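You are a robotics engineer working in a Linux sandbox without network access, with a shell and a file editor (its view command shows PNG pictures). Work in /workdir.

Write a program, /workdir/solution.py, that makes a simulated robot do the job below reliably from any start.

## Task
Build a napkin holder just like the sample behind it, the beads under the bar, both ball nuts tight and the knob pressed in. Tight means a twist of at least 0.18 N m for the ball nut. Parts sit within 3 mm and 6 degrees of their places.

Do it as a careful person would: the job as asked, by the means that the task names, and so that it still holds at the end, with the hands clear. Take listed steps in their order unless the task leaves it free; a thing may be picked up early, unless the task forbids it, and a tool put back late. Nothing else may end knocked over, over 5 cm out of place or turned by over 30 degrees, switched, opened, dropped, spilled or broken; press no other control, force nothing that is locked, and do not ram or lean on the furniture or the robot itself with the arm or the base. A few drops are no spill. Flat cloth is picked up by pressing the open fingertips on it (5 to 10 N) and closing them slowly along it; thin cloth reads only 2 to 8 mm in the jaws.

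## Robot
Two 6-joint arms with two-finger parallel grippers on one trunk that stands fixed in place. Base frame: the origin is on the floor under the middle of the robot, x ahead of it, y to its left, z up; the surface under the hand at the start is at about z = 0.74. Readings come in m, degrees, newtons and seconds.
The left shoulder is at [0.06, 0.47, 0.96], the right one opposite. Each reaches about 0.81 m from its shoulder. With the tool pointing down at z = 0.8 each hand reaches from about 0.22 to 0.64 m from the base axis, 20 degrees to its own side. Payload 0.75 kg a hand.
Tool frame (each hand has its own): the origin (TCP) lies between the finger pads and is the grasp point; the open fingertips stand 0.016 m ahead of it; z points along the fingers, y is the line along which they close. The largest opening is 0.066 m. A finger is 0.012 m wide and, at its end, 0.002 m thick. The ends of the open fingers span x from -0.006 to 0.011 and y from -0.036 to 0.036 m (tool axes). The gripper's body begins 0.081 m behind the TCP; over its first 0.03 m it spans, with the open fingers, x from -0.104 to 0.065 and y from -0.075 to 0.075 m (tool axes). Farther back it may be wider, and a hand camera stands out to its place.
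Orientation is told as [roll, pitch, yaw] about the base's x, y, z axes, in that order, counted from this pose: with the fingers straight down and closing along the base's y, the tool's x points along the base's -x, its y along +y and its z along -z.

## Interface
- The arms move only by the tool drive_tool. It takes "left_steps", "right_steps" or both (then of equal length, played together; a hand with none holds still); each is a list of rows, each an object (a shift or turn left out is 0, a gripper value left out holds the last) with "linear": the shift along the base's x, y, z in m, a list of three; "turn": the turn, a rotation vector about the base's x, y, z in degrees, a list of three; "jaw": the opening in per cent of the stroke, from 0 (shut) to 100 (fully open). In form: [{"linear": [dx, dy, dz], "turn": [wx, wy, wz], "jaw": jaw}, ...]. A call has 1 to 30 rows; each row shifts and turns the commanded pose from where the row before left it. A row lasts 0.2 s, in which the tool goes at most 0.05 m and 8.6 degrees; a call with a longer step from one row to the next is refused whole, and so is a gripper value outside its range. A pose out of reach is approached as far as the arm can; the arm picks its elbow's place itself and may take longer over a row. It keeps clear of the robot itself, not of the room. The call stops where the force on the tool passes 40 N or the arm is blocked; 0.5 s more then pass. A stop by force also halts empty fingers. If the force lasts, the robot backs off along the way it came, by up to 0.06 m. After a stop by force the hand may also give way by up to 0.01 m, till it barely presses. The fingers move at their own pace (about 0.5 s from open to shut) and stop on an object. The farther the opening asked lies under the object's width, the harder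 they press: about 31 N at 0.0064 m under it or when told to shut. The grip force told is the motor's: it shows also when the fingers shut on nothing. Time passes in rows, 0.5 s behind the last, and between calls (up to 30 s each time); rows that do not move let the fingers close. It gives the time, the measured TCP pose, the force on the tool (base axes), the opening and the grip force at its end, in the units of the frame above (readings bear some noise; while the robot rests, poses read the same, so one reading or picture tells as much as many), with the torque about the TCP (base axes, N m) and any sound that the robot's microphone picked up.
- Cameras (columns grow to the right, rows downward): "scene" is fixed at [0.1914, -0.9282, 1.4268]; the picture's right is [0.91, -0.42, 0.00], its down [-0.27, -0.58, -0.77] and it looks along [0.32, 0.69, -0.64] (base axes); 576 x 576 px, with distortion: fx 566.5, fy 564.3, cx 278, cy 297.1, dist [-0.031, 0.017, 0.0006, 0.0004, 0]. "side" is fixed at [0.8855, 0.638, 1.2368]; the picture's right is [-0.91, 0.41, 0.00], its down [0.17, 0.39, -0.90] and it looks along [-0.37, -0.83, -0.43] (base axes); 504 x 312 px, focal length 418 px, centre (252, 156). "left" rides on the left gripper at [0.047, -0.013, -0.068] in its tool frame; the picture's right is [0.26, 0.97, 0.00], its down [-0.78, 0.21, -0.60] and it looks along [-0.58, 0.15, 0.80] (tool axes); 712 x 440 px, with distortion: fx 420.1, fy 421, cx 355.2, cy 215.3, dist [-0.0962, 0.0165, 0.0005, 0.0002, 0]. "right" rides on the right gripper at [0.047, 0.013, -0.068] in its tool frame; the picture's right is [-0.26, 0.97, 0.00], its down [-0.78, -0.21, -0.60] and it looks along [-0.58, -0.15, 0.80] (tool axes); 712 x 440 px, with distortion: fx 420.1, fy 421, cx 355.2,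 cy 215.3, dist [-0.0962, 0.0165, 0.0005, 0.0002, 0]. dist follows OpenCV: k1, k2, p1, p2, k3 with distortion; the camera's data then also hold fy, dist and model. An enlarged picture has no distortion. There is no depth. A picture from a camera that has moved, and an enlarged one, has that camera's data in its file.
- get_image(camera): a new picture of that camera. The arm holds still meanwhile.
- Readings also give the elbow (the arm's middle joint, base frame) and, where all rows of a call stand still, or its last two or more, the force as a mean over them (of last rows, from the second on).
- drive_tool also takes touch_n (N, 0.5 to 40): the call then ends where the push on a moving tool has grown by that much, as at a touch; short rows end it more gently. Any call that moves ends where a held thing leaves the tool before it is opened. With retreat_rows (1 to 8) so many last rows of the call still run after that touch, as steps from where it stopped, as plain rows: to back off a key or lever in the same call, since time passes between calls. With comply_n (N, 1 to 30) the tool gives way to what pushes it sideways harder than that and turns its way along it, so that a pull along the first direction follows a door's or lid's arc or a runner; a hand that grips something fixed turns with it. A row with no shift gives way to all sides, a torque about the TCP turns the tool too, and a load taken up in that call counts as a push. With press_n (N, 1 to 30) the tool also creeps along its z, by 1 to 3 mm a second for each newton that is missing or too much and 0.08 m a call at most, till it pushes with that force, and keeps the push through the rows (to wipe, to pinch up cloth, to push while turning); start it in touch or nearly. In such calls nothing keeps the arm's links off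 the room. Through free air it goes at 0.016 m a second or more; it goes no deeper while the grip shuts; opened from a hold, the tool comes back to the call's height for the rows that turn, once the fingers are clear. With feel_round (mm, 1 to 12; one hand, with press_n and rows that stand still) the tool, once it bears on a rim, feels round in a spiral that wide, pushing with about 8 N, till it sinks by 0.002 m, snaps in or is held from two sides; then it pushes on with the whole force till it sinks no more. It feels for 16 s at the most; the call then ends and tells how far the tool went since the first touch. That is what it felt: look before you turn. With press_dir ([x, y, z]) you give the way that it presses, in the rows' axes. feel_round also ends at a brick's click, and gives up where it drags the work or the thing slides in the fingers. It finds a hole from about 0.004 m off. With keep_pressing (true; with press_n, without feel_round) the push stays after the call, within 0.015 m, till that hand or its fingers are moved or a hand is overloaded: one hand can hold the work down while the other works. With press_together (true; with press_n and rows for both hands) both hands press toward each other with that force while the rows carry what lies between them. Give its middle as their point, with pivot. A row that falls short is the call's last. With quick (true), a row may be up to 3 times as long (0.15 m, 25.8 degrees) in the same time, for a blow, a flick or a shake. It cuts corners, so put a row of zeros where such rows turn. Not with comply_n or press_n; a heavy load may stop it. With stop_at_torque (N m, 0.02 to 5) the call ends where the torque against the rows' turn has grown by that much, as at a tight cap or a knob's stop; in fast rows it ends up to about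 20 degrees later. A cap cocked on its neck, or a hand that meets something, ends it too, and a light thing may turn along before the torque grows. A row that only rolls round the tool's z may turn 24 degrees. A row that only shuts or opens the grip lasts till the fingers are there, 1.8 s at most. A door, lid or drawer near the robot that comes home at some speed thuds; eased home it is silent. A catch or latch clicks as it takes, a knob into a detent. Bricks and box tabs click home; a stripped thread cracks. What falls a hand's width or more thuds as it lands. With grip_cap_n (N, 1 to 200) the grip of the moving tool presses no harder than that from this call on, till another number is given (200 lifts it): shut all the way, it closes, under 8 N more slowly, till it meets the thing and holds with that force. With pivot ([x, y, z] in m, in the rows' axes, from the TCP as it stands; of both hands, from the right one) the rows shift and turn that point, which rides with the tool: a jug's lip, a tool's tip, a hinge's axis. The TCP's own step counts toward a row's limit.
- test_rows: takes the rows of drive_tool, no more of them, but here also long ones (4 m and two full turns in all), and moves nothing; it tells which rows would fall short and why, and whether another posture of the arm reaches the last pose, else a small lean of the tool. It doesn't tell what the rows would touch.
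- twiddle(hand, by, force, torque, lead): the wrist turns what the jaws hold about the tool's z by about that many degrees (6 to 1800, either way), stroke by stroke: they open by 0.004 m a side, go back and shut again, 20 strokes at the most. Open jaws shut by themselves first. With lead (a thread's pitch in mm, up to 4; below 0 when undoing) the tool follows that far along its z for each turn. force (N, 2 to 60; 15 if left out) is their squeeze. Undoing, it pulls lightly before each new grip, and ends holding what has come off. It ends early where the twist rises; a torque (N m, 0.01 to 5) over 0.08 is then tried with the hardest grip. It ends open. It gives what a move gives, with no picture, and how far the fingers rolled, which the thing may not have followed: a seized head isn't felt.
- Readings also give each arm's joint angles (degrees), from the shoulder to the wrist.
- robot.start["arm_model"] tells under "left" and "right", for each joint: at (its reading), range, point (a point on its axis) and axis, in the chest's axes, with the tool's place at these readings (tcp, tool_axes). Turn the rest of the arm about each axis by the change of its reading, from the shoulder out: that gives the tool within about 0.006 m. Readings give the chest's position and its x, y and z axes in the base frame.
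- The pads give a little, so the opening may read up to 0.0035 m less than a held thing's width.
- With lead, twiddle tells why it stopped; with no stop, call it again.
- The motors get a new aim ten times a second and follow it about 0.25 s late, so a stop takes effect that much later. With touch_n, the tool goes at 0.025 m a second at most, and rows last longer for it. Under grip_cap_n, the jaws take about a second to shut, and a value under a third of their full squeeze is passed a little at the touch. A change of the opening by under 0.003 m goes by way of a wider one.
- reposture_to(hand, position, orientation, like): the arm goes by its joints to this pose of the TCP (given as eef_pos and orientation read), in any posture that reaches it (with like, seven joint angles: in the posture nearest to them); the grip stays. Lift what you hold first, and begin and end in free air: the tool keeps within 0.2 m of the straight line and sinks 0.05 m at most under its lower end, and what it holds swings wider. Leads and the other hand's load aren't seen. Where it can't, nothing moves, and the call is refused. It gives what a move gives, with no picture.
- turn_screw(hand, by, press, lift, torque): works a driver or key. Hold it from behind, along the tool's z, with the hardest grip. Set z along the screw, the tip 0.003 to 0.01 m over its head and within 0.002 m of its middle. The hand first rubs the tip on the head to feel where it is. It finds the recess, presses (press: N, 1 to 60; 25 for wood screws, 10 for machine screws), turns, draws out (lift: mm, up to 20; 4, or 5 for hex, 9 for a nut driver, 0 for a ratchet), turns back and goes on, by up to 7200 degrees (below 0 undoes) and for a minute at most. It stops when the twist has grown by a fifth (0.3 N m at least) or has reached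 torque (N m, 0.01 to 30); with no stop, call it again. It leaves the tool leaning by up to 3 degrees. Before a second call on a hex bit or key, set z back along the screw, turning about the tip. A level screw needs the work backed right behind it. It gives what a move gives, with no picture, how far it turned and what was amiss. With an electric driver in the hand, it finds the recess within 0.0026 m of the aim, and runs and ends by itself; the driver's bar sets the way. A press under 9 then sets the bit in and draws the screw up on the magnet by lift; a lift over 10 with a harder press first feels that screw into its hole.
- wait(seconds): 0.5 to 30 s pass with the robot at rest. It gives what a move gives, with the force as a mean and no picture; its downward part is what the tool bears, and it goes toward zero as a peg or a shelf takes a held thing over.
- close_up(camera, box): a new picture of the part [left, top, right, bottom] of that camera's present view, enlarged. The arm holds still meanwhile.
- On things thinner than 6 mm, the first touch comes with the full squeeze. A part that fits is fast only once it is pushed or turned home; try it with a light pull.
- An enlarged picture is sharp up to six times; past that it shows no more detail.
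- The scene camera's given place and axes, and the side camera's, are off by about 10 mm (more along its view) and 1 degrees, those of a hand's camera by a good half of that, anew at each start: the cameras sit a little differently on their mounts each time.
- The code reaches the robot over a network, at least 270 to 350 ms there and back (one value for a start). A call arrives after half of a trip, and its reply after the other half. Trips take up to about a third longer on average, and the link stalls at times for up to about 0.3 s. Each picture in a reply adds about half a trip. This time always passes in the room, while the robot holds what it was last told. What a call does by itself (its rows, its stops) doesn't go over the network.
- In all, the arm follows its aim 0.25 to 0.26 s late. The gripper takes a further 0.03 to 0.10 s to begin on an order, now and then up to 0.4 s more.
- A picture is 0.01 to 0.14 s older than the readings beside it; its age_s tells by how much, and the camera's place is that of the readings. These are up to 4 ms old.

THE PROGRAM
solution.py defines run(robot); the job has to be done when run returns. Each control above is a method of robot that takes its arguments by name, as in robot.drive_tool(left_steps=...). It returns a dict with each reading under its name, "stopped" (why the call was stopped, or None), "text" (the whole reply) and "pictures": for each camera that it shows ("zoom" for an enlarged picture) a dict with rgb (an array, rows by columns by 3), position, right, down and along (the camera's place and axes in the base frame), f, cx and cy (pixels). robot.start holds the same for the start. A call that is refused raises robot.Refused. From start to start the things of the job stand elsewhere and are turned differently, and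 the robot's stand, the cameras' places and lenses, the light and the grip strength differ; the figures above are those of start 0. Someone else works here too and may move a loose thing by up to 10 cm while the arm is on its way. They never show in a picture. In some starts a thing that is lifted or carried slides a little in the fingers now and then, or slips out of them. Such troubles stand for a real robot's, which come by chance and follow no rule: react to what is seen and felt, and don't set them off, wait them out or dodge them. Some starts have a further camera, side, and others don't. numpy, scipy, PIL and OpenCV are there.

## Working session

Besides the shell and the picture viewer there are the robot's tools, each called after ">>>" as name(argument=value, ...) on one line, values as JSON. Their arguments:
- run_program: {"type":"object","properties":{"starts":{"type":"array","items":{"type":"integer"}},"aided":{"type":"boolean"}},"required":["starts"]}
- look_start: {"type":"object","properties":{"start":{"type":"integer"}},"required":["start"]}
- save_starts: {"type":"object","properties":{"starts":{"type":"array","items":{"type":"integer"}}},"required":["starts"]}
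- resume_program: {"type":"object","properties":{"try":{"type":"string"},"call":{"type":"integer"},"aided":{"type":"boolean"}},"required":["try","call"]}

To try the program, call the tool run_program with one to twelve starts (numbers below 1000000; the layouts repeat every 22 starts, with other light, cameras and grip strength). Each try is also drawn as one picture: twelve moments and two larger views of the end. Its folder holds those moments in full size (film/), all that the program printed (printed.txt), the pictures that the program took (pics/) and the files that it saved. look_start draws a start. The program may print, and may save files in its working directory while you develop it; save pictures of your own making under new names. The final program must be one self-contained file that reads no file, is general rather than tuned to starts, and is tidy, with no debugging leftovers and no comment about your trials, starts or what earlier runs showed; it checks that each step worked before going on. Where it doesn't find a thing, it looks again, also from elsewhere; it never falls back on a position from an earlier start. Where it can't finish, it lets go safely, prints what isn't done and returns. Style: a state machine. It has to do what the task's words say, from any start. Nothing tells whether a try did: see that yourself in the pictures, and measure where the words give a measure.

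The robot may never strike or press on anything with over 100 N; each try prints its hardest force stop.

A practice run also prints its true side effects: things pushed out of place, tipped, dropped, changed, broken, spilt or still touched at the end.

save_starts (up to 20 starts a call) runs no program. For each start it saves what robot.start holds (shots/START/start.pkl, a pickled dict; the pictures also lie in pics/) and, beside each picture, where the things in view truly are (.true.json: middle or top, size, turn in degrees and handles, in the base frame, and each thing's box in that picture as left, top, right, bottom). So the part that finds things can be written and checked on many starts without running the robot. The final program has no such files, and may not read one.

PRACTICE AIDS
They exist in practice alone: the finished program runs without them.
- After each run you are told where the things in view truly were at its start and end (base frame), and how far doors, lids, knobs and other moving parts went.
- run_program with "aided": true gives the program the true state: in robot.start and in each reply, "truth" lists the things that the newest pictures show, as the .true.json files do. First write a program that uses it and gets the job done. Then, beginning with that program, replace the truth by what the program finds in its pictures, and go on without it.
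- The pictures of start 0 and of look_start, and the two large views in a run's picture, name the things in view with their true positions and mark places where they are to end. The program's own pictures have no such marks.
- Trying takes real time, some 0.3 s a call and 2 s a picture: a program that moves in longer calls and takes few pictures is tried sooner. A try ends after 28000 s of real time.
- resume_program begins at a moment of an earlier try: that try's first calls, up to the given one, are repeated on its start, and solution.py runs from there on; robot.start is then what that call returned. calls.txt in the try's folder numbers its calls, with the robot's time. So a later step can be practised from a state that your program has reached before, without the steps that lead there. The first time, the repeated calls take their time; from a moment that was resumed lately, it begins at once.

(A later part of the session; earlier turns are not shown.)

```bash
cd /workdir; sed -n '/STATE choose/,$p' runs/018_start40/out.txt | grep -v "\] go \|\] look\|STATE [cp]" | cut -c1-250 | head -110
```

```text
[34] MOVE bead left 1.3/2.1 True [0.28 0.19 0.76] [ 0.3  -0.11  0.76]
[36] refind bead 0.96 0.97/103 [-1.51  0.03 -0.18 -0.7  -0.71  0.12]
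[40]   settle 3 [ 0.92  0.36 -0.14] [-0.15 -0.17  0.11]
[41] down [-0.04 -0.32  0.35  0.18 -0.08  0.09] [ 1.1 -0.1  1.8]
[42] grip 17.1 33.2 [ 0.18  0.27 -0.35  0.29 -0.04  0.17] [1.3 0.3 3.2]
[45] hold bead [(0.95, 71)] [ 0.21  0.1   0.56 -0.02  0.36  0.02]
[47] hold bead [(0.98, 70)] [ 0.16 -0.05 -0.2   0.12 -0.18 -0.05]
[51]   settle 4 [0.68 0.16 1.33] [-0.24 -0.08  0.  ]
[52] sink [-2.13  1.2  -0.81] [-1.3  0.6  4.3]
[53] sink [-0.92  1.53 -7.09] [-0.6 -1.5  1.2]
[54] in [ 0.13  2.22  0.74  0.09 -0.34  0.88] [ 0.8 -0.9  4.3]
[57] inspect bead 0.84 0.85/102 [ 0.08  1.07  0.7  -0.27  0.48 -0.  ]
[57] CHECK bead 0.7
[57] MOVE bead left 0.1/4.7 False [0.27 0.25 0.76] [0.27 0.   0.75]
[60] refind bead 0.95 0.95/119 [-0.97  0.56  0.22 -0.2  -1.35  0.09]
[65]   settle 4 [-0.17 -0.07 -0.22] [-0.   -0.09 -0.07]
[66] down [ 2.34 -0.01 -0.12  0.17 -0.18  0.24] [ 0.3 -0.6  1.4]
[67] grip 16.9 33.1 [ 1.86  0.46 -0.68  0.21 -0.12  0.44] [ 0.3 -1.6  1.7]
[70] hold bead [(0.91, 83)] [ 0.85 -0.06  0.47  0.45  2.27 -0.02]
[71]   settle 0 [-0.34  0.29  1.02] [0.16 0.22 0.21]
[72] down [ 0.14  0.93 -0.15 -0.02 -0.25 -0.34] [-1.1  0.7  5.1]
[74] MOVE bead right 0.0/0.6 True [0.28 0.   0.75] [ 0.46 -0.1   0.76]
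[77] refind bead 0.88 0.89/112 [-0.07  0.42 -0.89 -1.12 -0.57  0.1 ]
[80]   settle 2 [-0.43 -0.53 -0.32] [-0.09 -0.09  0.27]
[81] down [ 0.1  -0.15 -1.74 -0.12  0.16 -0.32] [-0.2 -1.   1.9]
[82] grip 16.9 32.4 [ 0.24  0.11 -1.72 -0.07  0.13 -0.22] [ 0.4 -0.2  3.4]
[85] hold bead [(0.93, 77)] [ 0.67 -0.18 -0.04 -0.1   1.1   0.01]
[87] hold bead [(0.96, 75)] [ 0.18  0.05 -0.17 -0.07  0.31  0.02]
[94]   settle 7 [ 0.37  0.51 -0.65] [ 0.06  0.04 -0.03]
[95] sink [ 0.1  -0.05  0.56] [ 0.7 -0.1  1.3]
[96] sink [ 1.08  0.75 -0.32] [ 0.8 -0.6  6.2]
[97]   ! right None {'the right tool went since the first touch': [-0.0015, -0.0012, -0.0852]} [0.2 0.5 0.9] w 17.1
[97] feel [ -0.8   -0.87 -85.14] [0.2 0.5 0.9] ['the right tool went since the first touch: [-0.0015, -0.0012, -0.0852]']
[101] in [-0.17 -1.26  0.75  0.54 -0.99 -0.23] [ 0.8 -1.2  9.6]
[104] inspect bead 0.81 0.83/102 [-0.15 -0.47  0.96 -2.09 -0.    0.  ]
[104] CHECK bead 1.0
[104] MOVE bar right 4.5/5.6 True [ 0.65 -0.44  0.76] [ 0.38 -0.1   0.78]
[107] refind bar 0.86 0.94/161 [-0.68 -0.56 -0.76 -2.79  5.75  0.63]
[107]   other 0.99 0.89 0.89/180 [-0.68 -0.68 -1.   -2.96  6.03  0.65]
[109] refind bar 0.94 0.96/208 [ 0.71 -2.06 -0.72  0.72 -0.14 -0.01]
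[109]   other 1.00 0.94 0.95/208 [ 0.74 -2.11 -0.82  0.69 -0.19 -0.02]
[112]   settle 2 [-0.18  0.43  0.4 ] [-0.03  0.14 -0.08]
[114] down [ 1.52 -0.22 -0.29  0.1  -0.39 -0.  ] [ 0.2 -0.1  1.2]
[115] grip 23.0 33.1 [ 2.21  0.42  0.29 -0.2  -0.63 -0.11] [-2.   0.3  3. ]
[118] hold bar [(0.91, 137)] [ 1.64  0.22 -1.76  1.13 -0.98  1.22]
[120] hold bar [(0.91, 135)] [ 0.15  0.   -0.07 -0.07 -0.05  0.03]
[123]   settle 3 [ 0.07  0.15 -0.9 ] [-0.08 -0.04 -0.18]
[124] sink [ 1.51  1.45 -4.38] [0.6 1.5 0.7]
[126] in [ 3.03  2.09 -2.25  0.11 -0.54 -0.23] [ 1.9 -0.5  4.1]
[129] inspect bar 0.89 0.91/152 [ 0.53  0.83 -0.04 -0.01  0.35  0.18]
[129] CHECK bar -0.0
[129] MOVE dark spindle right 2.9/3.4 True [0.43 0.08 0.79] [ 0.3  -0.17  0.79]
[132] refind dark spindle 0.82 0.86/89 [ 2.48  1.97 -3.88 -0.46  0.3   0.05]
[133]   settle 0 [ 0.02  0.3  -0.26] [-0.28  0.06  0.17]
[134] down [-0.28 -1.01 -1.21  0.17 -0.07 -0.34] [2.4 1.4 2.2]
[135] grip 11.5 32.7 [-0.38 -0.76 -1.62  0.29 -0.07 -0.36] [1.8 1.5 4.1]
[136] TROUBLE the fingers did not close on the dark spindle
[136] STATE recover t=294 cpu=17
[136] STATE take_stock t=294 cpu=17
[150] MOVE dark spindle right 3.3/4.0 True [0.43 0.08 0.78] [ 0.31 -0.17  0.79]
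[152] refind dark spindle 0.77 0.77/70 [ 0.99 -0.45 -0.39 -0.29  1.04  0.01]
[153]   settle 0 [0.08 0.27 0.47] [-0.23 -0.32  0.39]
[155] down [-0.44 -0.58 -0.59  0.23  0.31 -0.31] [0.2 1.4 2.7]
[156] grip 11.4 33.2 [-0.33 -0.7  -1.15  0.08  0.03 -0.44] [1.5 0.8 2.5]
[157] TROUBLE the fingers did not close on the dark spindle
[157] STATE recover t=324 cpu=19
[157] STATE take_stock t=324 cpu=19
[171] MOVE dark spindle right 3.4/4.1 True [0.36 0.14 0.79] [ 0.31 -0.17  0.79]
[173] refind dark spindle 0.85 0.87/58 [ 1.76  1.43 -2.5  -0.68  0.42  0.  ]
[176]   settle 2 [0.49 0.47 3.08] [ 0.28 -0.29  0.17]
[178] down [-0.19  2.68  0.79  0.32 -0.22  0.26] [1.4 0.6 1.2]
[179] grip 6.5 32.7 [ 0.03  2.95  0.88  0.5  -0.31  0.18] [0.1 0.2 2.6]
[182] hold dark spindle [(0.94, 98)] [-3.9  -0.42  2.63 -0.12 -6.39 -0.12]
[184] hold dark spindle [(0.95, 97)] [-0.87 -0.28  0.69  0.24 -1.47 -0.17]
[185]   settle 1 [-0.25 -0.04 -0.47] [-0.04 -0.02 -0.1 ]
[186] sink [-0.16  0.79 -5.05] [0.9 1.1 0.7]
[187] in [-0.95  0.92 -0.24 -0.06  0.28 -0.12] [-0.6  0.   1.3]
[187] before [ 306.97 -164.34  837.6 ]
[188] push 26 [ 306.4  -164.51  836.94] [ 0.8 -2.  20. ]
[189] eased [ 306.28 -164.55  836.94] [-1.  -0.2  2.5]
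[192] inspect dark spindle 0.88 0.88/89 [-0.84  0.27 -1.12 -0.4  -1.13  0.  ]
[192] CHECK dark spindle -1.1
[192] MOVE dark spindle right 4.5/5.0 True [0.43 0.08 0.78] [ 0.47 -0.15  0.79]
[196] refind dark spindle 0.94 0.95/42 [-2.62 -0.88  0.1   0.89 -1.61 -0.01]
[198]   settle 1 [ 0.25 -0.09 -0.2 ] [ 0.16 -0.01 -0.11]
[200] down [ 0.78  1.4  -0.25  0.08 -0.24  0.02] [0.2 0.7 1.3]
[201] grip 11.5 33.2 [-0.03  1.85 -0.4   0.04 -0.23  0.08] [-0.1  0.3  3.4]
[202] TROUBLE the fingers did not close on the dark spindle
[202] STATE recover t=405 cpu=21
[202] STATE take_stock t=405 cpu=21
[216] MOVE dark spindle left 0.0/4.0 False [0.36 0.19 0.79] [ 0.3  -0.04  0.79]
[218] refind dark spindle 0.87 0.88/77 [ 1.12 -0.54 -1.33  0.1  -0.12  0.  ]
[220]   settle 1 [ 0.45 -0.11  0.41] [-0.27 -0.28 -0.42]
[221] down [-0.49  1.04  0.24  0.37  0.1   0.38] [ 0.5 -0.3  2.1]
[222] grip 6.5 33.3 [-0.67  1.02 -0.59  0.41  0.21  0.48] [0.1 0.6 4.5]
[225] hold dark spindle [(0.62, 64), (0.9, 50)] [-5.01  0.5   0.79 -0.1  -6.76  0.06]
[227] hold dark spindle [(0.96, 51)] [-0.15 -0.01  0.48  0.1   0.03 -0.  ]
[235]   settle 7 [ 0.57 -0.67  4.53] [-0.23 -0.1   0.21]
[236] sink [ 3.4  -2.7   1.66] [ 0.1 -1.1  2.1]
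[237] sink [ 3.51 -2.96 -1.45] [ 0.7 -3.9  6.2]
[238]   ! left None {'the left tool went since the first touch': [-0.0011, 0.0015, -0.0007]} [ 1.1 -2.2  7.1] w 6.6
[238] feel [ 2.64 -1.53 -2.65] [ 1.1 -2.2  7.1] ['the left tool went since the first touch: [-0.0011, 0.0015, -0.0007]']
[240] hold dark spindle [(0.95, 49)] [-1.17  0.11 -0.35 -0.12 -0.64 -0.01]
[242] hold dark spindle [(0.98, 52)] [-0.15 -0.01  0.07  0.03  0.18  0.  ]
[250]   settle 7 [-0.11  1.07 -0.94] [-0.04  0.14  0.05]
[251] sink [ 0.51 -1.68  0.61] [ 0.  -1.4  1.4]
[252] sink [ 0.26 -1.12 -2.76] [ 0.6 -2.   3.8]
[253]   ! left None {'the left tool went since the first touch': [-0.0007, 0.0006, -0.0001]} [-0.2 -1.3  7.3] w 6.6
[253] feel [ 0.47 -1.19 -2.31] [-0.2 -1.3  7.3] ['the left tool went since the first touch: [-0.0007, 0.0006, -0.0001]']
[255] hold dark spindle [(0.94, 45)] [-0.73  0.05  0.12  0.03 -1.29 -0.01]
```

```bash
cd /workdir; wc -l src/*.py tools/*.py; ls runs | tail -8; cat tools/build.sh; cat src/l_job.py
```

```text
   169 src/a_geometry.py
   482 src/b_vision.py
   128 src/c_shapes.py
    73 src/d_calibration.py
   127 src/dev_log.py
   221 src/e_arm.py
   151 src/f_kit.py
   173 src/g_world.py
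   108 src/h_finding.py
   209 src/i_eyes.py
   247 src/j_planner.py
   387 src/k_hands.py
   160 src/l_job.py
     4 tools/ed.py
    62 tools/lib.py
    17 tools/logs.py
    12 tools/m.py
     8 tools/m2.py
    17 tools/mont.py
    13 tools/t_all.py
    16 tools/t_bead.py
    13 tools/t_c.py
     7 tools/t_cache.py
    24 tools/t_cal.py
    32 tools/t_cal2.py
    18 tools/t_calls.py
    29 tools/t_col.py
    20 tools/t_depth.py
    27 tools/t_ekf.py
     9 tools/t_f3.py
    36 tools/t_fing.py
    12 tools/t_fing0.py
    56 tools/t_fing2.py
    22 tools/t_fix.py
    28 tools/t_fric.py
    10 tools/t_fric2.py
    13 tools/t_g.py
     8 tools/t_geo.py
    11 tools/t_j.py
    36 tools/t_k.py
    11 tools/t_kin.py
    22 tools/t_mask.py
    55 tools/t_mock.py
    18 tools/t_o.py
    45 tools/t_parts.py
    16 tools/t_pl.py
    29 tools/t_plan.py
    28 tools/t_pnp.py
    27 tools/t_prof.py
    29 tools/t_replay.py
     9 tools/t_roll.py
    21 tools/t_self.py
    30 tools/t_self2.py
    32 tools/t_sp.py
    16 tools/t_top.py
    19 tools/t_v.py
    11 tools/t_v2.py
    22 tools/t_z.py
    21 tools/truth.py
  3656 total
016_start40
016_start43
017_start18
017_start21
018_start13
018_start21
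018_start28
018_start40
#!/bin/bash
# build.sh [dev file]: without an argument, the final program
cd /workdir
if [ -z "$1" ]; then cat src/[a-z]_*.py > solution.py; else cat src/[a-z]_*.py src/dev_log.py "$@" > solution.py; fi
python3 -c "import ast;ast.parse(open('/workdir/solution.py').read())"


# ---------------------------------------------------------------- the job


class Job:
    """The state machine: each state is a method that returns the next one."""

    def __init__(self, robot):
        self.robot, self.belief = robot, Belief()
        self.arms = [Arm(robot, self.belief, hand) for hand in ("left", "right")]
        self.world = World(self.belief)
        self.eyes = Eyes(robot, self.belief, self.world)
        self.planner = Planner(self.world, self.arms)
        self.hands = Hands(self.world, self.eyes, self.planner)
        self.move = self.seat = self.arm = None
        self.troubles = 0

    def run(self, state):
        while state:
            try:
                note_state(self, state)  #dbg
                state = state()
            except (Trouble, self.robot.Refused) as trouble:
                print(trouble)
                log("TROUBLE", trouble)  #dbg
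                self.troubles += 1
                state = self.recover if self.troubles < 6 else None

    def survey(self):
        """Take the arms out of the way and find the fixtures."""
        world, eyes = self.world, self.eyes
        for arm in self.arms:
            eyes.learn_mount(arm, self.robot.start["pictures"][arm.hand])
            self.hands.park(arm)
        views = eyes.scene_views()
        for fixture in (world.sample, world.rack, world.tray, world.base):
            views[0].T = eyes.scene_camera(self.belief["scene"])
            if not eyes.find_fixture(fixture, views, eyes.scene_camera, ["scene"]):
                raise Trouble(f"the {fixture.name} was not found")
        world.lay_out([DARK_SPINDLE, PALE_SPINDLE, PALE_SPINDLE, DARK_SPINDLE] * 2)
        return self.calibrate

    def calibrate(self):
        """Let each hand see the fixtures from several sides, which tells the arm's errors and their exact places."""
        world = self.world
        for arm in self.arms[::-1]:
            side = -math.copysign(1, arm.shoulder[1])
            own = min(world.rack, world.tray, key=lambda fixture: norm(fixture.T[:3, 3] - arm.shoulder))
            for fixture, distance, turn, slope in ((own, 0.34, 0, 15), (world.base, 0.38, 0, 25), (world.base, 0.32, 70, 20),
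                                                   (world.base, 0.32, -60, 30)):
                self.hands.view(arm, fixture.T[:3, 3], distance, turn * side, slope)
        return self.take_stock

    def take_stock(self):
        """Find the parts whose places are not known."""
        for arm in self.arms:
            self.hands.park(arm)
        self.eyes.find_parts(self.eyes.scene_views(WORK), self.world.parts, 0.07)
        return self.choose

    def choose(self):
        world = self.world
        stage = next((stage for stage in world.stages if not all(seat.done for seat in stage)), None)
        if stage is None:
            return self.finish
        if not any(arm.held for arm in self.arms) and self.planner.pulls():
            return self.shift_base
        for seat in sorted((seat for seat in stage if not seat.done), key=lambda seat: -norm((seat.T - world.rack.T)[:3, 3])):
            self.seat = seat
            if seat.part and seat.part.kind is seat.kind:
                return self.press
            self.move = None if seat.part else self.planner.route(seat)
            if self.move:
                log("MOVE", seat.kind.name, self.move.arm.hand, "%.1f/%.1f" % (self.move.effort, self.move.cost), self.move.final,  #dbg
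                    self.move.part.T[:3, 3], self.move.spot[:3, 3])  #dbg
                return self.carry if self.move.part.arm else self.pick
        log("NO ROUTE", stage[0].kind.name)  #dbg
        world.stages.remove(stage)
        return self.choose

    def shift_base(self):
        world = self.world
        pulls = self.planner.pulls()
        outline = np.vstack([apply(T, BASE_AREA) for _, T in pulls])
        swept = cKDTree(outline[:, :2])
        log("PULLS", [r for r, _ in pulls], difference(pulls[-1][1], world.base.T) * U6)  #dbg
        for part in world.things(*world.fixtures):
            points = apply(part.T, part.kind.bulk)
            if not part.seat and points[:, 2].min() < TABLE_Z + 0.012 and swept.query(points[:, :2])[0].min() < 0.012:
                self.move = self.planner.stow(part, lambda points: swept.query(points[..., :2])[0] > 0.03)
                if self.move:
                    return self.pick
        rod = pulls[0][0]
        arm = self.hands.pull(rod, [T for _, T in itertools.takewhile(lambda pull: pull[0] == rod, pulls[:5])])
        view = self.hands.view(arm, world.base.T[:3, 3], 0.3, 0, 20)
        log("base", difference(world.base.T, pulls[-1][1]) * U6)  #dbg
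        if not view or world.base not in view.marks:
            raise Trouble("the base is not where it was drawn")
        return self.choose

    def pick(self):
        return self.carry if self.hands.pick(self.move) else self.choose

    def carry(self):
        move = self.move
        self.arm, self.seat = move.arm, move.seat
        if not move.seat:
            self.hands.set_down(move.arm, move.spot)
            return self.choose
        if move.part.kind is NUT:
            return self.screw
        self.hands.put_in(move.arm, move.seat, move.final)
        return self.check if move.final else self.choose

    def screw(self):
        """Turn the nut, stroke by stroke, down its rod until it is tight."""
        arm, seat, hands = self.arm, self.seat, self.hands
        hands.start_nut(arm, seat)
        for _ in range(16):
            height = hands.wind_back(arm, seat)
            if hands.stroke(arm, seat):
                return self.check
        raise Trouble("the ball nut does not come tight")

    def check(self):
        """See that the part sits all the way down in its seat."""
        seat, part = self.seat, self.seat.part
        self.hands.step_back(self.arm)
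        if not self.eyes.inspect(self.hands.sight(self.arm, seat.fixture), seat):
            part.move(None)
            raise Trouble(f"the {seat.kind.name} is not in its place")
        log("CHECK", seat.kind.name, "%.1f" % (self.hands.height(part, seat) * 1e3))  #dbg
        seat.done = self.hands.height(part, seat) < 0.0015 or seat.failures > 1 or part.kind is NUT
        return self.choose if seat.done else self.press

    def press(self):
        seat, part = self.seat, self.seat.part
        seat.failures += 1
        top = np.abs(part.T[2, :3]) @ part.kind.high
        for along in (-0.045, 0.045) if part.kind.length > 0.1 else (0.0,):
            self.arm = self.hands.poke(seat, apply(part.T, (along, 0, 0)) + UP * top, max(seat.push, 10))
        return self.check

    def recover(self):
        for arm in self.arms:
            arm.planned = arm.q
        if any(arm.held for arm in self.arms):
            return self.choose
        return self.take_stock

    def finish(self):
        for arm in self.arms:
            self.hands.park(arm)


def run(robot):
    robot = record(robot)  #dbg
    job = Job(robot)
    job.run(dev_start(job))  #dbg
```

```bash
cd /workdir; cat src/k_hands.py
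```

```text
# ---------------------------------------------------------------- handling

ROD_GRASPS = sum((pinch(14, floor, tilt, cost=floor / 40) for floor in (28, 55, 82) for tilt in (0, 12, 24, 36, 45)), [])
POKES = sum((pinch(0, 1.5, tilt) for tilt in (0, 10, 20, 30, 40)), [])
PROBES = [np.zeros(3)] * 2 + [radius * MM * heading((k + radius) * 2.1) for radius in (1.2, 2.0) for k in range(3)]
WOUND_BACK = 162 * DEG      # how far the last joint turns to each side in a stroke on a nut
TIGHT = 0.36                # N m at the wrist, whose own friction takes about 0.08 of it


class Hands:
    """What the arms can do: get about, look, take, put down, put in, press, screw and pull."""

    def __init__(self, world, eyes, planner):
        self.world, self.eyes, self.planner, self.arms = world, eyes, planner, planner.arms

    # getting about

    def above(self, arm, T, height):
        """Joint angles that rise from T by up to that height, drawn toward the shoulder as far as the arm's length asks."""
        inward, path = unit((arm.shoulder - T[:3, 3]) * vec(1, 1, 0)), []
        for z in np.linspace(0, height, math.ceil(height / 0.025) + 1)[1:]:
            tries = (arm.joints_for(shifted(T, UP * z + inward * d), 4 * DEG) for d in np.arange(0, 0.1, 0.004))
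            path += list(itertools.islice((q for q in tries if q is not None), 1))
        return path

    def headroom(self, arm, path, relief, width):
        poses = np.array([arm.tool_at(q) for q in path])
        points = list(hand_points(poses, width, 0.0))
        if arm.held:
            points.append(spread_out(poses @ arm.held.local, arm.held.kind.bulk))
        return min(relief.rooms(np.hstack(points), 19)[0].min(), clear_of_beam(poses).min() + 0.012)

    def go(self, arm, T, jaw=None, height=0.0):
        """Go to that height over a pose: up, across at the lowest level that is clear, and down."""
        end = arm.joints_for(T, 4 * DEG)
        if end is None:
            raise Trouble(f"the {arm.hand} hand cannot get there")
        relief, width = Relief(self.world.things()), max(arm.width, jaw or 0)
        rising = [arm.planned] + self.above(arm, arm.tool_at(arm.planned), 0.2)
        sinking = ([end] + self.above(arm, T, height))[-1:]
        sinking += self.above(arm, arm.tool_at(sinking[0]), 0.2)
        ways = []
        for level in np.arange(TABLE_Z, 1.15, 0.02):
            up, down = (path[:1] + [q for q in path[1:] if arm.tool_at(q)[2, 3] < level] for path in (rising, sinking))
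            if not ways or (len(up), len(down)) != (len(ways[-1][1]), len(ways[-1][2])):
                ways.append((self.headroom(arm, up[-1:] + arm.swing(up[-1], down[-1], 0.015), relief, width), up, down))
                if ways[-1][0] > 0.014:
                    break
        room, up, down = max(ways, key=lambda way: way[0])
        log("go", arm.hand, T[:3, 3], "room %.0f" % (room * 1e3), len(up), len(down))  #dbg
        if room < 0.002:
            raise Trouble(f"the {arm.hand} hand has no clear way")
        if len(up) > 1 and jaw is not None:
            arm.drive(up[1:])
            up = up[-1:]
        arm.drive(up[1:] + up[1:][-1:] + arm.swing(up[-1], down[-1], 0.032 if arm.held else 0.044) + down[::-1], jaw)

    def park(self, arm):
        side = math.copysign(1, arm.shoulder[1])
        T = pose(arm.shoulder + vec(0.2, side * 0.1, 0.09), tool_axes(side * 1.6))
        if norm((arm.T - T)[:3, 3]) > 0.03:
            self.go(arm, T)

    def travel(self, arm, T, jaw=None, height=0.0):
        for other in self.arms:
            if other is not arm:
                self.park(other)
        self.go(arm, T, jaw, height)

    def view(self, arm, target, distance=0.3, turn=0, slope=20):
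        """Look at a point from that far, turned from the arm's own direction and sloping by about so many degrees."""
        radial = math.atan2(*(target - arm.shoulder)[1::-1])
        ray = arm.mount[:3, :3] @ unit(vec(0, -0.2, 1))
        ways = np.array(list(itertools.product(range(-150, 151, 15), range(0, 51, 10), distance + vec(0, 0.04, 0.08))))
        axes = (tool_axes(radial + a * DEG, (b - 24) * DEG) for a, b, _ in ways)
        poses = np.array([pose(target - R @ (ray * way[2] + arm.mount[:3, 3]), R) for R, way in zip(axes, ways)])
        cost = arm.strain(poses) + (((ways - (turn, slope, distance)) / (40, 15, 0.04)) ** 2).sum(1)
        cost[poses[:, 2, 3] < 0.93] = np.inf
        if not np.isfinite(cost.min()):
            return None
        self.travel(arm, poses[cost.argmin()], None if arm.held else STROKE)
        return self.eyes.look(arm)

    def hover(self, arm, T, target, jaw):
        """Go to a pose a little over T from which the camera has the target in view, and look."""
        poses = np.array([shifted(T, UP * up - T[:3, 2] * back) for up in (0, 0.018, 0.036, 0.06, 0.09) for back in (0, 0.02, 0.04)])
        seen = np.array([apply(inv(P @ arm.mount), target) for P in poses])
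        height = poses[:, 2, 3] - T[2, 3]
        cost = (np.maximum(np.abs(np.arctan2(seen[:, 1], seen[:, 2])) / DEG - 17, 0) / 4) ** 2 + 15 * height + 9 * (height < 0.034)
        cost += arm.strain(poses) + crowding(Relief(self.world.things()), shifted(poses, -UP * 0.012), jaw, 0.0)
        self.travel(arm, poses[cost.argmin()] if np.isfinite(cost.min()) else shifted(T, UP * 0.04), jaw)
        return self.eyes.look(arm)

    def sight(self, arm, fixture):
        """Look, and make sure of the fixture's place and of how the held part sits."""
        view = self.eyes.look(arm)
        if fixture in view.missed:
            raise Trouble(f"the {fixture.name} is not where it was")
        if arm.held:
            self.eyes.check_hold(view, arm)
        return view

    def poise(self, arm, T):
        """From nearby, come to the pose, ready to go down."""
        q = arm.joints_for(T, 6 * DEG)
        if q is None:
            raise Trouble(f"the {arm.hand} hand cannot get there")
        arm.drive(arm.swing(arm.planned, q, 0.025), run_up=arm.sides(q, -UP))

    def lower(self, arm, depth, pace=0.004):
        count = max(math.ceil(abs(depth) / pace), 1)
        if arm.slide([-UP * depth / count] * count, rest=1)["stopped"]:
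            raise Trouble(f"the {arm.hand} hand ran into something")

    def descend(self, arm, point, level, pace=0.005):
        """Go down till the point of the tool is at the level or is held up; tells by how much it stays above."""
        spare, depth = 0.008, apply(arm.T, point)[2] - level
        for _ in range(4):
            if depth < 0.0008 or spare < 0:
                break
            self.lower(arm, depth, pace)
            depth = apply(arm.T, point)[2] - level
            spare -= depth
        return depth

    def come_down(self, arm, T, point, within=0.0008):
        """Go straight down into the pose from a little above it; tells by how much the tool stays short."""
        self.poise(arm, shifted(T, UP * 0.02))
        arm.settle(shifted(T, UP * 0.02), point, within)
        short = self.descend(arm, point, apply(T, point)[2])
        log("down", difference(arm.T @ pose(point), T @ pose(point)) * U6, arm.force)  #dbg
        return short

    def step_back(self, arm, height=0.02):
        arm.drive(self.above(arm, arm.tool_at(arm.planned), height), rest=1)

    # taking and leaving

    def pick(self, move):
        """Take the part, or find that it lies otherwise than the move supposed."""
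        arm, part, plain = move.arm, move.part, move.grasp.plain
        for _ in range(3):
            view = self.hover(arm, move.taking, apply(move.taking, TIP), plain.width + 2 * move.grasp.gap + 0.001)
            if not self.eyes.refind(view, part, 0.03):
                self.eyes.refuted.append((part.kind, part.T[:3, 3]))
                part.move(None)
                raise Trouble(f"a {part.kind.name} is not where it was")
            grasps = [grasp for grasp in part.kind.grasps if grasp.plain is plain]
            new = self.planner.takes(arm, part, Relief(self.world.things(part)), grasps, move.taking).get(plain)
            if not new or new.effort > move.effort + 2.5:
                return False
            change, gap = difference(new.taking, move.taking), move.grasp.gap
            move.taking, move.grasp = new.taking, new.grasp
            if norm(change[:3]) < 0.01 and norm(change[3:]) < 16 * DEG and gap == move.grasp.gap:
                break
        part.failed.append((arm, plain))
        if self.come_down(arm, move.taking, TIP) > 0.0025:
            raise Trouble(f"the fingers did not get down beside the {part.kind.name}")
        gentle = part.seat is not None and move.grasp is not plain
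        arm.play([], 0.0, **({"grip_cap_n": 5} if gentle else {}))
        log("grip %.1f %.1f" % (arm.width * 1e3, arm.squeeze), difference(arm.T, move.taking) * U6, arm.force)  #dbg
        if not -0.0042 < arm.width - plain.width < 0.001 + 0.004 * gentle:
            arm.play([], plain.width + 2 * move.grasp.gap, grip_cap_n=200)
            raise Trouble(f"the fingers did not close on the {part.kind.name}")
        offset = apply(inv(arm.T) @ move.taking, TIP) - TIP
        part.move(arm.T @ pose(offset * vec(1, 0, 1)) @ inv(plain.T), arm=arm)
        part.grasp = plain
        self.lower(arm, -0.024)
        if gentle:
            arm.play([], 0.0, grip_cap_n=200)
        arm.planned = arm.q
        part.failed.pop()
        return True

    def letting_go(self, arm, spot, lift):
        """The tool's pose that has the held part at the spot, in the handiest of the turns that are alike."""
        part = arm.held
        grasp = Grasp(inv(part.local), part.grasp.width)
        found = options(arm, spot @ part.kind.alike, [grasp], Relief(self.world.things()), lift)
        if not found:
            raise Trouble(f"the {part.kind.name} cannot be put there as it is held")
        return found[grasp][1]

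    def let_go(self, arm, T, seat=None):
        part = arm.held
        part.move(T, seat)
        arm.play([], part.grasp.width + 0.008)
        arm.planned = arm.q

    def set_down(self, arm, spot):
        part = arm.held
        self.travel(arm, self.letting_go(arm, spot, 0.022), height=0.04)
        self.eyes.check_hold(self.eyes.look(arm), arm)
        if self.come_down(arm, self.letting_go(arm, spot, 0.022), part.local[:3, 3], 0.003) > 0.004:
            raise Trouble(f"the {part.kind.name} met something on its way down")
        self.let_go(arm, Relief(self.world.things()).lay(part.kind, part.T))
        self.step_back(arm)

    # putting in

    def height(self, part, seat):
        return part.T[2, 3] - seat.T[2, 3]

    def sink(self, arm, seat, entry):
        """Push the held part gently past a height at which it has to find its way in; tells whether it did."""
        part = arm.held
        for depth in (self.height(part, seat) - entry + 0.005, 0.005):
            self.lower(arm, depth, 0.003)
            log("sink", difference(part.T, shifted(seat.T, UP * entry))[:3] * 1e3, arm.force)  #dbg
            if self.height(part, seat) < entry - 0.003:
                return True
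        return False

    def feel(self, arm, seat, entry):
        """Let the held part, which bears on a rim, feel round for its way in; tells whether it found it."""
        part = arm.held
        reply = arm.play([], press_n=6, feel_round=4, press_dir=[0, 0, -1])
        arm.lose_aim()
        log("feel", difference(part.T, shifted(seat.T, UP * entry))[:3] * 1e3, arm.force, said(reply))  #dbg
        return self.height(part, seat) < entry - 0.003

    def enter(self, arm, seat, placed):
        """Bring the held part over a seat and start it in; placed is the part's pose there, in the fixture's axes."""
        part, entry = arm.held, seat.entries[0]
        span = part.kind.high[0] * (part.kind.length > 0.06)

        def tool(offset=0.0):
            return shifted(seat.fixture.T @ placed, UP * (entry + 0.006) + offset) @ inv(part.local)
        self.travel(arm, tool(), height=0.016)
        for offset in PROBES:
            self.sight(arm, seat.fixture)
            self.poise(arm, tool(offset))
            self.sight(arm, seat.fixture)
            offset = offset + dev_offset(part)  #dbg
            arm.settle(tool(offset), apply(part.local, -placed[2, :3] * part.kind.depth), 0.0006, span)
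            if self.sink(arm, seat, entry) or self.feel(arm, seat, entry):
                return
            self.lower(arm, -0.02)
            arm.planned = arm.q
        raise Trouble(f"the {part.kind.name} does not go in")

    def insert(self, arm, seat):
        """Bring the held part down into a seat, as far as it goes by itself; tells its pose there in the fixture's axes."""
        part = arm.held
        placed = inv(seat.fixture.T) @ self.letting_go(arm, seat.T, seat.entries[0] + 0.005) @ part.local
        self.enter(arm, seat, placed)
        for entry in seat.entries[1:]:
            self.descend(arm, part.local[:3, 3], seat.T[2, 3] + entry + 0.004, 0.006)
            log("second", difference(part.T, shifted(seat.fixture.T @ placed, UP * entry)) * U6, arm.force)  #dbg
            swings = [] if self.sink(arm, seat, entry) else [1.2, -2.4, 3.6, -4.8, 6, -7.2, 3.6]
            while swings and self.height(part, seat) > entry - 0.003:
                arm.send([lever(part.T[:3, 3], arm.T[:3, 3]) @ vec(0, 0, 0, 0, 0, swings.pop(0) * DEG / 4)] * 4, rest=1)
                log("wiggle", difference(part.T, shifted(seat.fixture.T @ placed, UP * entry)) * U6, arm.force)  #dbg
            if self.height(part, seat) > entry - 0.003:
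                raise Trouble(f"the {part.kind.name} does not go over the spindles")
        self.descend(arm, part.local[:3, 3], seat.T[2, 3], 0.007 if seat.entries[-1] > 0.02 else 0.003)
        log("in", difference(part.T, seat.fixture.T @ placed) * U6, arm.force)  #dbg
        return placed

    def push(self, arm, force):
        """Press down with the force, and ease off again."""
        more = force - max(arm.force[2] - 3, 0)
        reply = arm.bear(more, rest=2)
        log("push", force, arm.T[:3, 3] * 1e3, arm.force)  #dbg
        if not reply["stopped"]:
            arm.bear(-force)
        log("eased", arm.T[:3, 3] * 1e3, arm.force)  #dbg

    def put_in(self, arm, seat, final):
        part = arm.held
        placed = self.insert(arm, seat)
        if final and seat.push:
            log("before", arm.T[:3, 3] * 1e3)  #dbg
            self.push(arm, seat.push)
        self.let_go(arm, shifted(seat.fixture.T @ placed, UP * max(self.height(part, seat), 0)), seat)

    def poke(self, seat, point, force):
        """Press on a point of a seated part with the shut fingertips."""
        relief = Relief(self.world.things(seat.part))
        found = [(cost + grasp.cost, arm, T) for arm in self.arms
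                 for grasp, (cost, T) in options(arm, pose(point) @ UPRIGHT, POKES, relief, 0.022).items()]
        if not found:
            raise Trouble(f"the {seat.kind.name} cannot be pressed")
        _, arm, T = min(found, key=lambda item: item[0])
        local = inv(seat.fixture.T) @ T
        if seat.fixture in self.hover(arm, T, point, 0.0).missed:
            raise Trouble(f"the {seat.fixture.name} is not where it was")
        self.come_down(arm, shifted(seat.fixture.T @ local, -UP * 0.002), TIP)
        self.push(arm, force)
        arm.planned = arm.q
        return arm

    # screwing

    def winding(self, arm, point):
        """The upright pose over a point from which the last joint has a whole stroke before it."""
        poses = np.array([pose(point, tool_axes(a * DEG)) for a in range(0, 360, 2)])
        miss = np.abs(arm.solve(poses)[:, 5] + WOUND_BACK)
        if np.isnan(miss).all():
            raise Trouble(f"the {arm.hand} hand cannot get there")
        return poses[np.nanargmin(miss)]

    def start_nut(self, arm, seat):
        """Set the held nut on its rod and give it the first turn."""
        nut = arm.held
        R = self.winding(arm, seat.T[:3, 3] + UP * seat.entries[0])[:3, :3]
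        placed = pose(seat.T[:3, 3], R @ nut.local[:3, :3])
        self.enter(arm, seat, inv(seat.fixture.T) @ placed)
        self.descend(arm, nut.local[:3, 3], seat.T[2, 3] + 0.005, 0.003)
        log("on", (nut.T - seat.T)[:3, 3] * 1e3, arm.force)  #dbg
        arm.roll(WOUND_BACK - arm.q[5], 14 * DEG)
        log("turned", (nut.T - seat.T)[:3, 3] * 1e3, arm.force)  #dbg
        self.let_go(arm, shifted(seat.T, UP * self.height(nut, seat)), seat)

    def wind_back(self, arm, seat):
        """Turn the open fingers back for a new stroke; tells how high the nut is seen to stand."""
        arm.roll(-WOUND_BACK - arm.q[5], 23.5 * DEG)
        if not self.eyes.inspect(self.sight(arm, seat.fixture), seat):
            seat.part.move(None)
            raise Trouble("the ball nut is not on its rod")
        return self.height(seat.part, seat)

    def grip_nut(self, arm, seat):
        grasp = NUT.grasps[0]
        level = seat.T[2, 3] + grasp.T[2, 3] + max(self.height(seat.part, seat) - 0.003, 0)
        if arm.T[2, 3] > level + 0.002:
            self.descend(arm, np.zeros(3), level + 0.001)
        arm.play([], 0.0)
        if abs(arm.width - grasp.width + 0.001) > 0.0035:
            arm.play([], grasp.width + 0.008)
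            raise Trouble("the fingers did not close on the ball nut")

    def stroke(self, arm, seat):
        """Give the nut a turn, the more slowly the nearer it is to its seat; tells whether it came tight."""
        self.grip_nut(arm, seat)
        tight = False
        if self.height(seat.part, seat) > 0.0024:
            arm.roll(WOUND_BACK - arm.q[5], 20 * DEG, stop_at_torque=0.12)
        else:
            arm.bear(14)
            while arm.q[5] < WOUND_BACK - 5 * DEG and not tight:
                near = abs(arm.moment[2]) > 0.15
                angle = min(WOUND_BACK - arm.q[5], (3 if near else 24) * DEG)
                arm.roll(angle, (1 if near else 4) * DEG, rest=2)
                log("  twist %.0f" % (arm.q[5] / DEG), arm.moment, arm.force, "w %.1f" % (arm.width * 1e3))  #dbg
                tight = arm.moment[2] > TIGHT
            arm.roll(-2 * DEG * tight, DEG)
            arm.bear(-14)
        arm.play([], NUT.grasps[0].width + 0.008)
        arm.planned = arm.q
        return tight

    # moving the base

    def pull(self, rod, poses):
        """Draw the base along by one of its rods, so that it goes through about these poses."""
        base = self.world.base
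        places = [apply(T, RODS[rod]) for T in [base.T] + poses]
        distance = self.planner.distances(np.array(places))
        arm = self.arms[distance.max(1).argmin()]
        offset = places[distance[self.arms.index(arm)].argmax()] - places[0]
        found = options(arm, pose(places[0]) @ UPRIGHT, ROD_GRASPS, Relief(self.world.things()), 0.03)
        found = [(cost + grasp.cost + arm.strain(shifted(T, offset)), T) for grasp, (cost, T) in found.items()]
        if not found:
            raise Trouble("the base's rod cannot be reached")
        T = min(found, key=lambda item: item[0])[1]
        self.travel(arm, T, 0.026, ROD_TOP + BASE_Z + 0.025 - apply(T, TIP)[2])
        self.sight(arm, base)
        self.come_down(arm, shifted(T, apply(base.T, RODS[rod]) - places[0]), TIP, 0.0015)
        arm.play([], 0.0)
        if not 0.002 < arm.width < 0.008:
            arm.play([], 0.026)
            raise Trouble("the fingers did not close on the base's rod")
        start, path, goal = arm.T, [], base.T
        for a, b, after in zip(places, places[1:], poses):
            piece = arm.straight(shifted(start, a - places[0]), shifted(start, b - places[0]), 0.006)
            if piece is None:
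                break
            path, goal = path + piece, after
        self.eyes.base_drawn(goal, rod)
        try:
            arm.drive(path, rest=1)
        finally:
            arm.play([], 0.026)
        return arm
```

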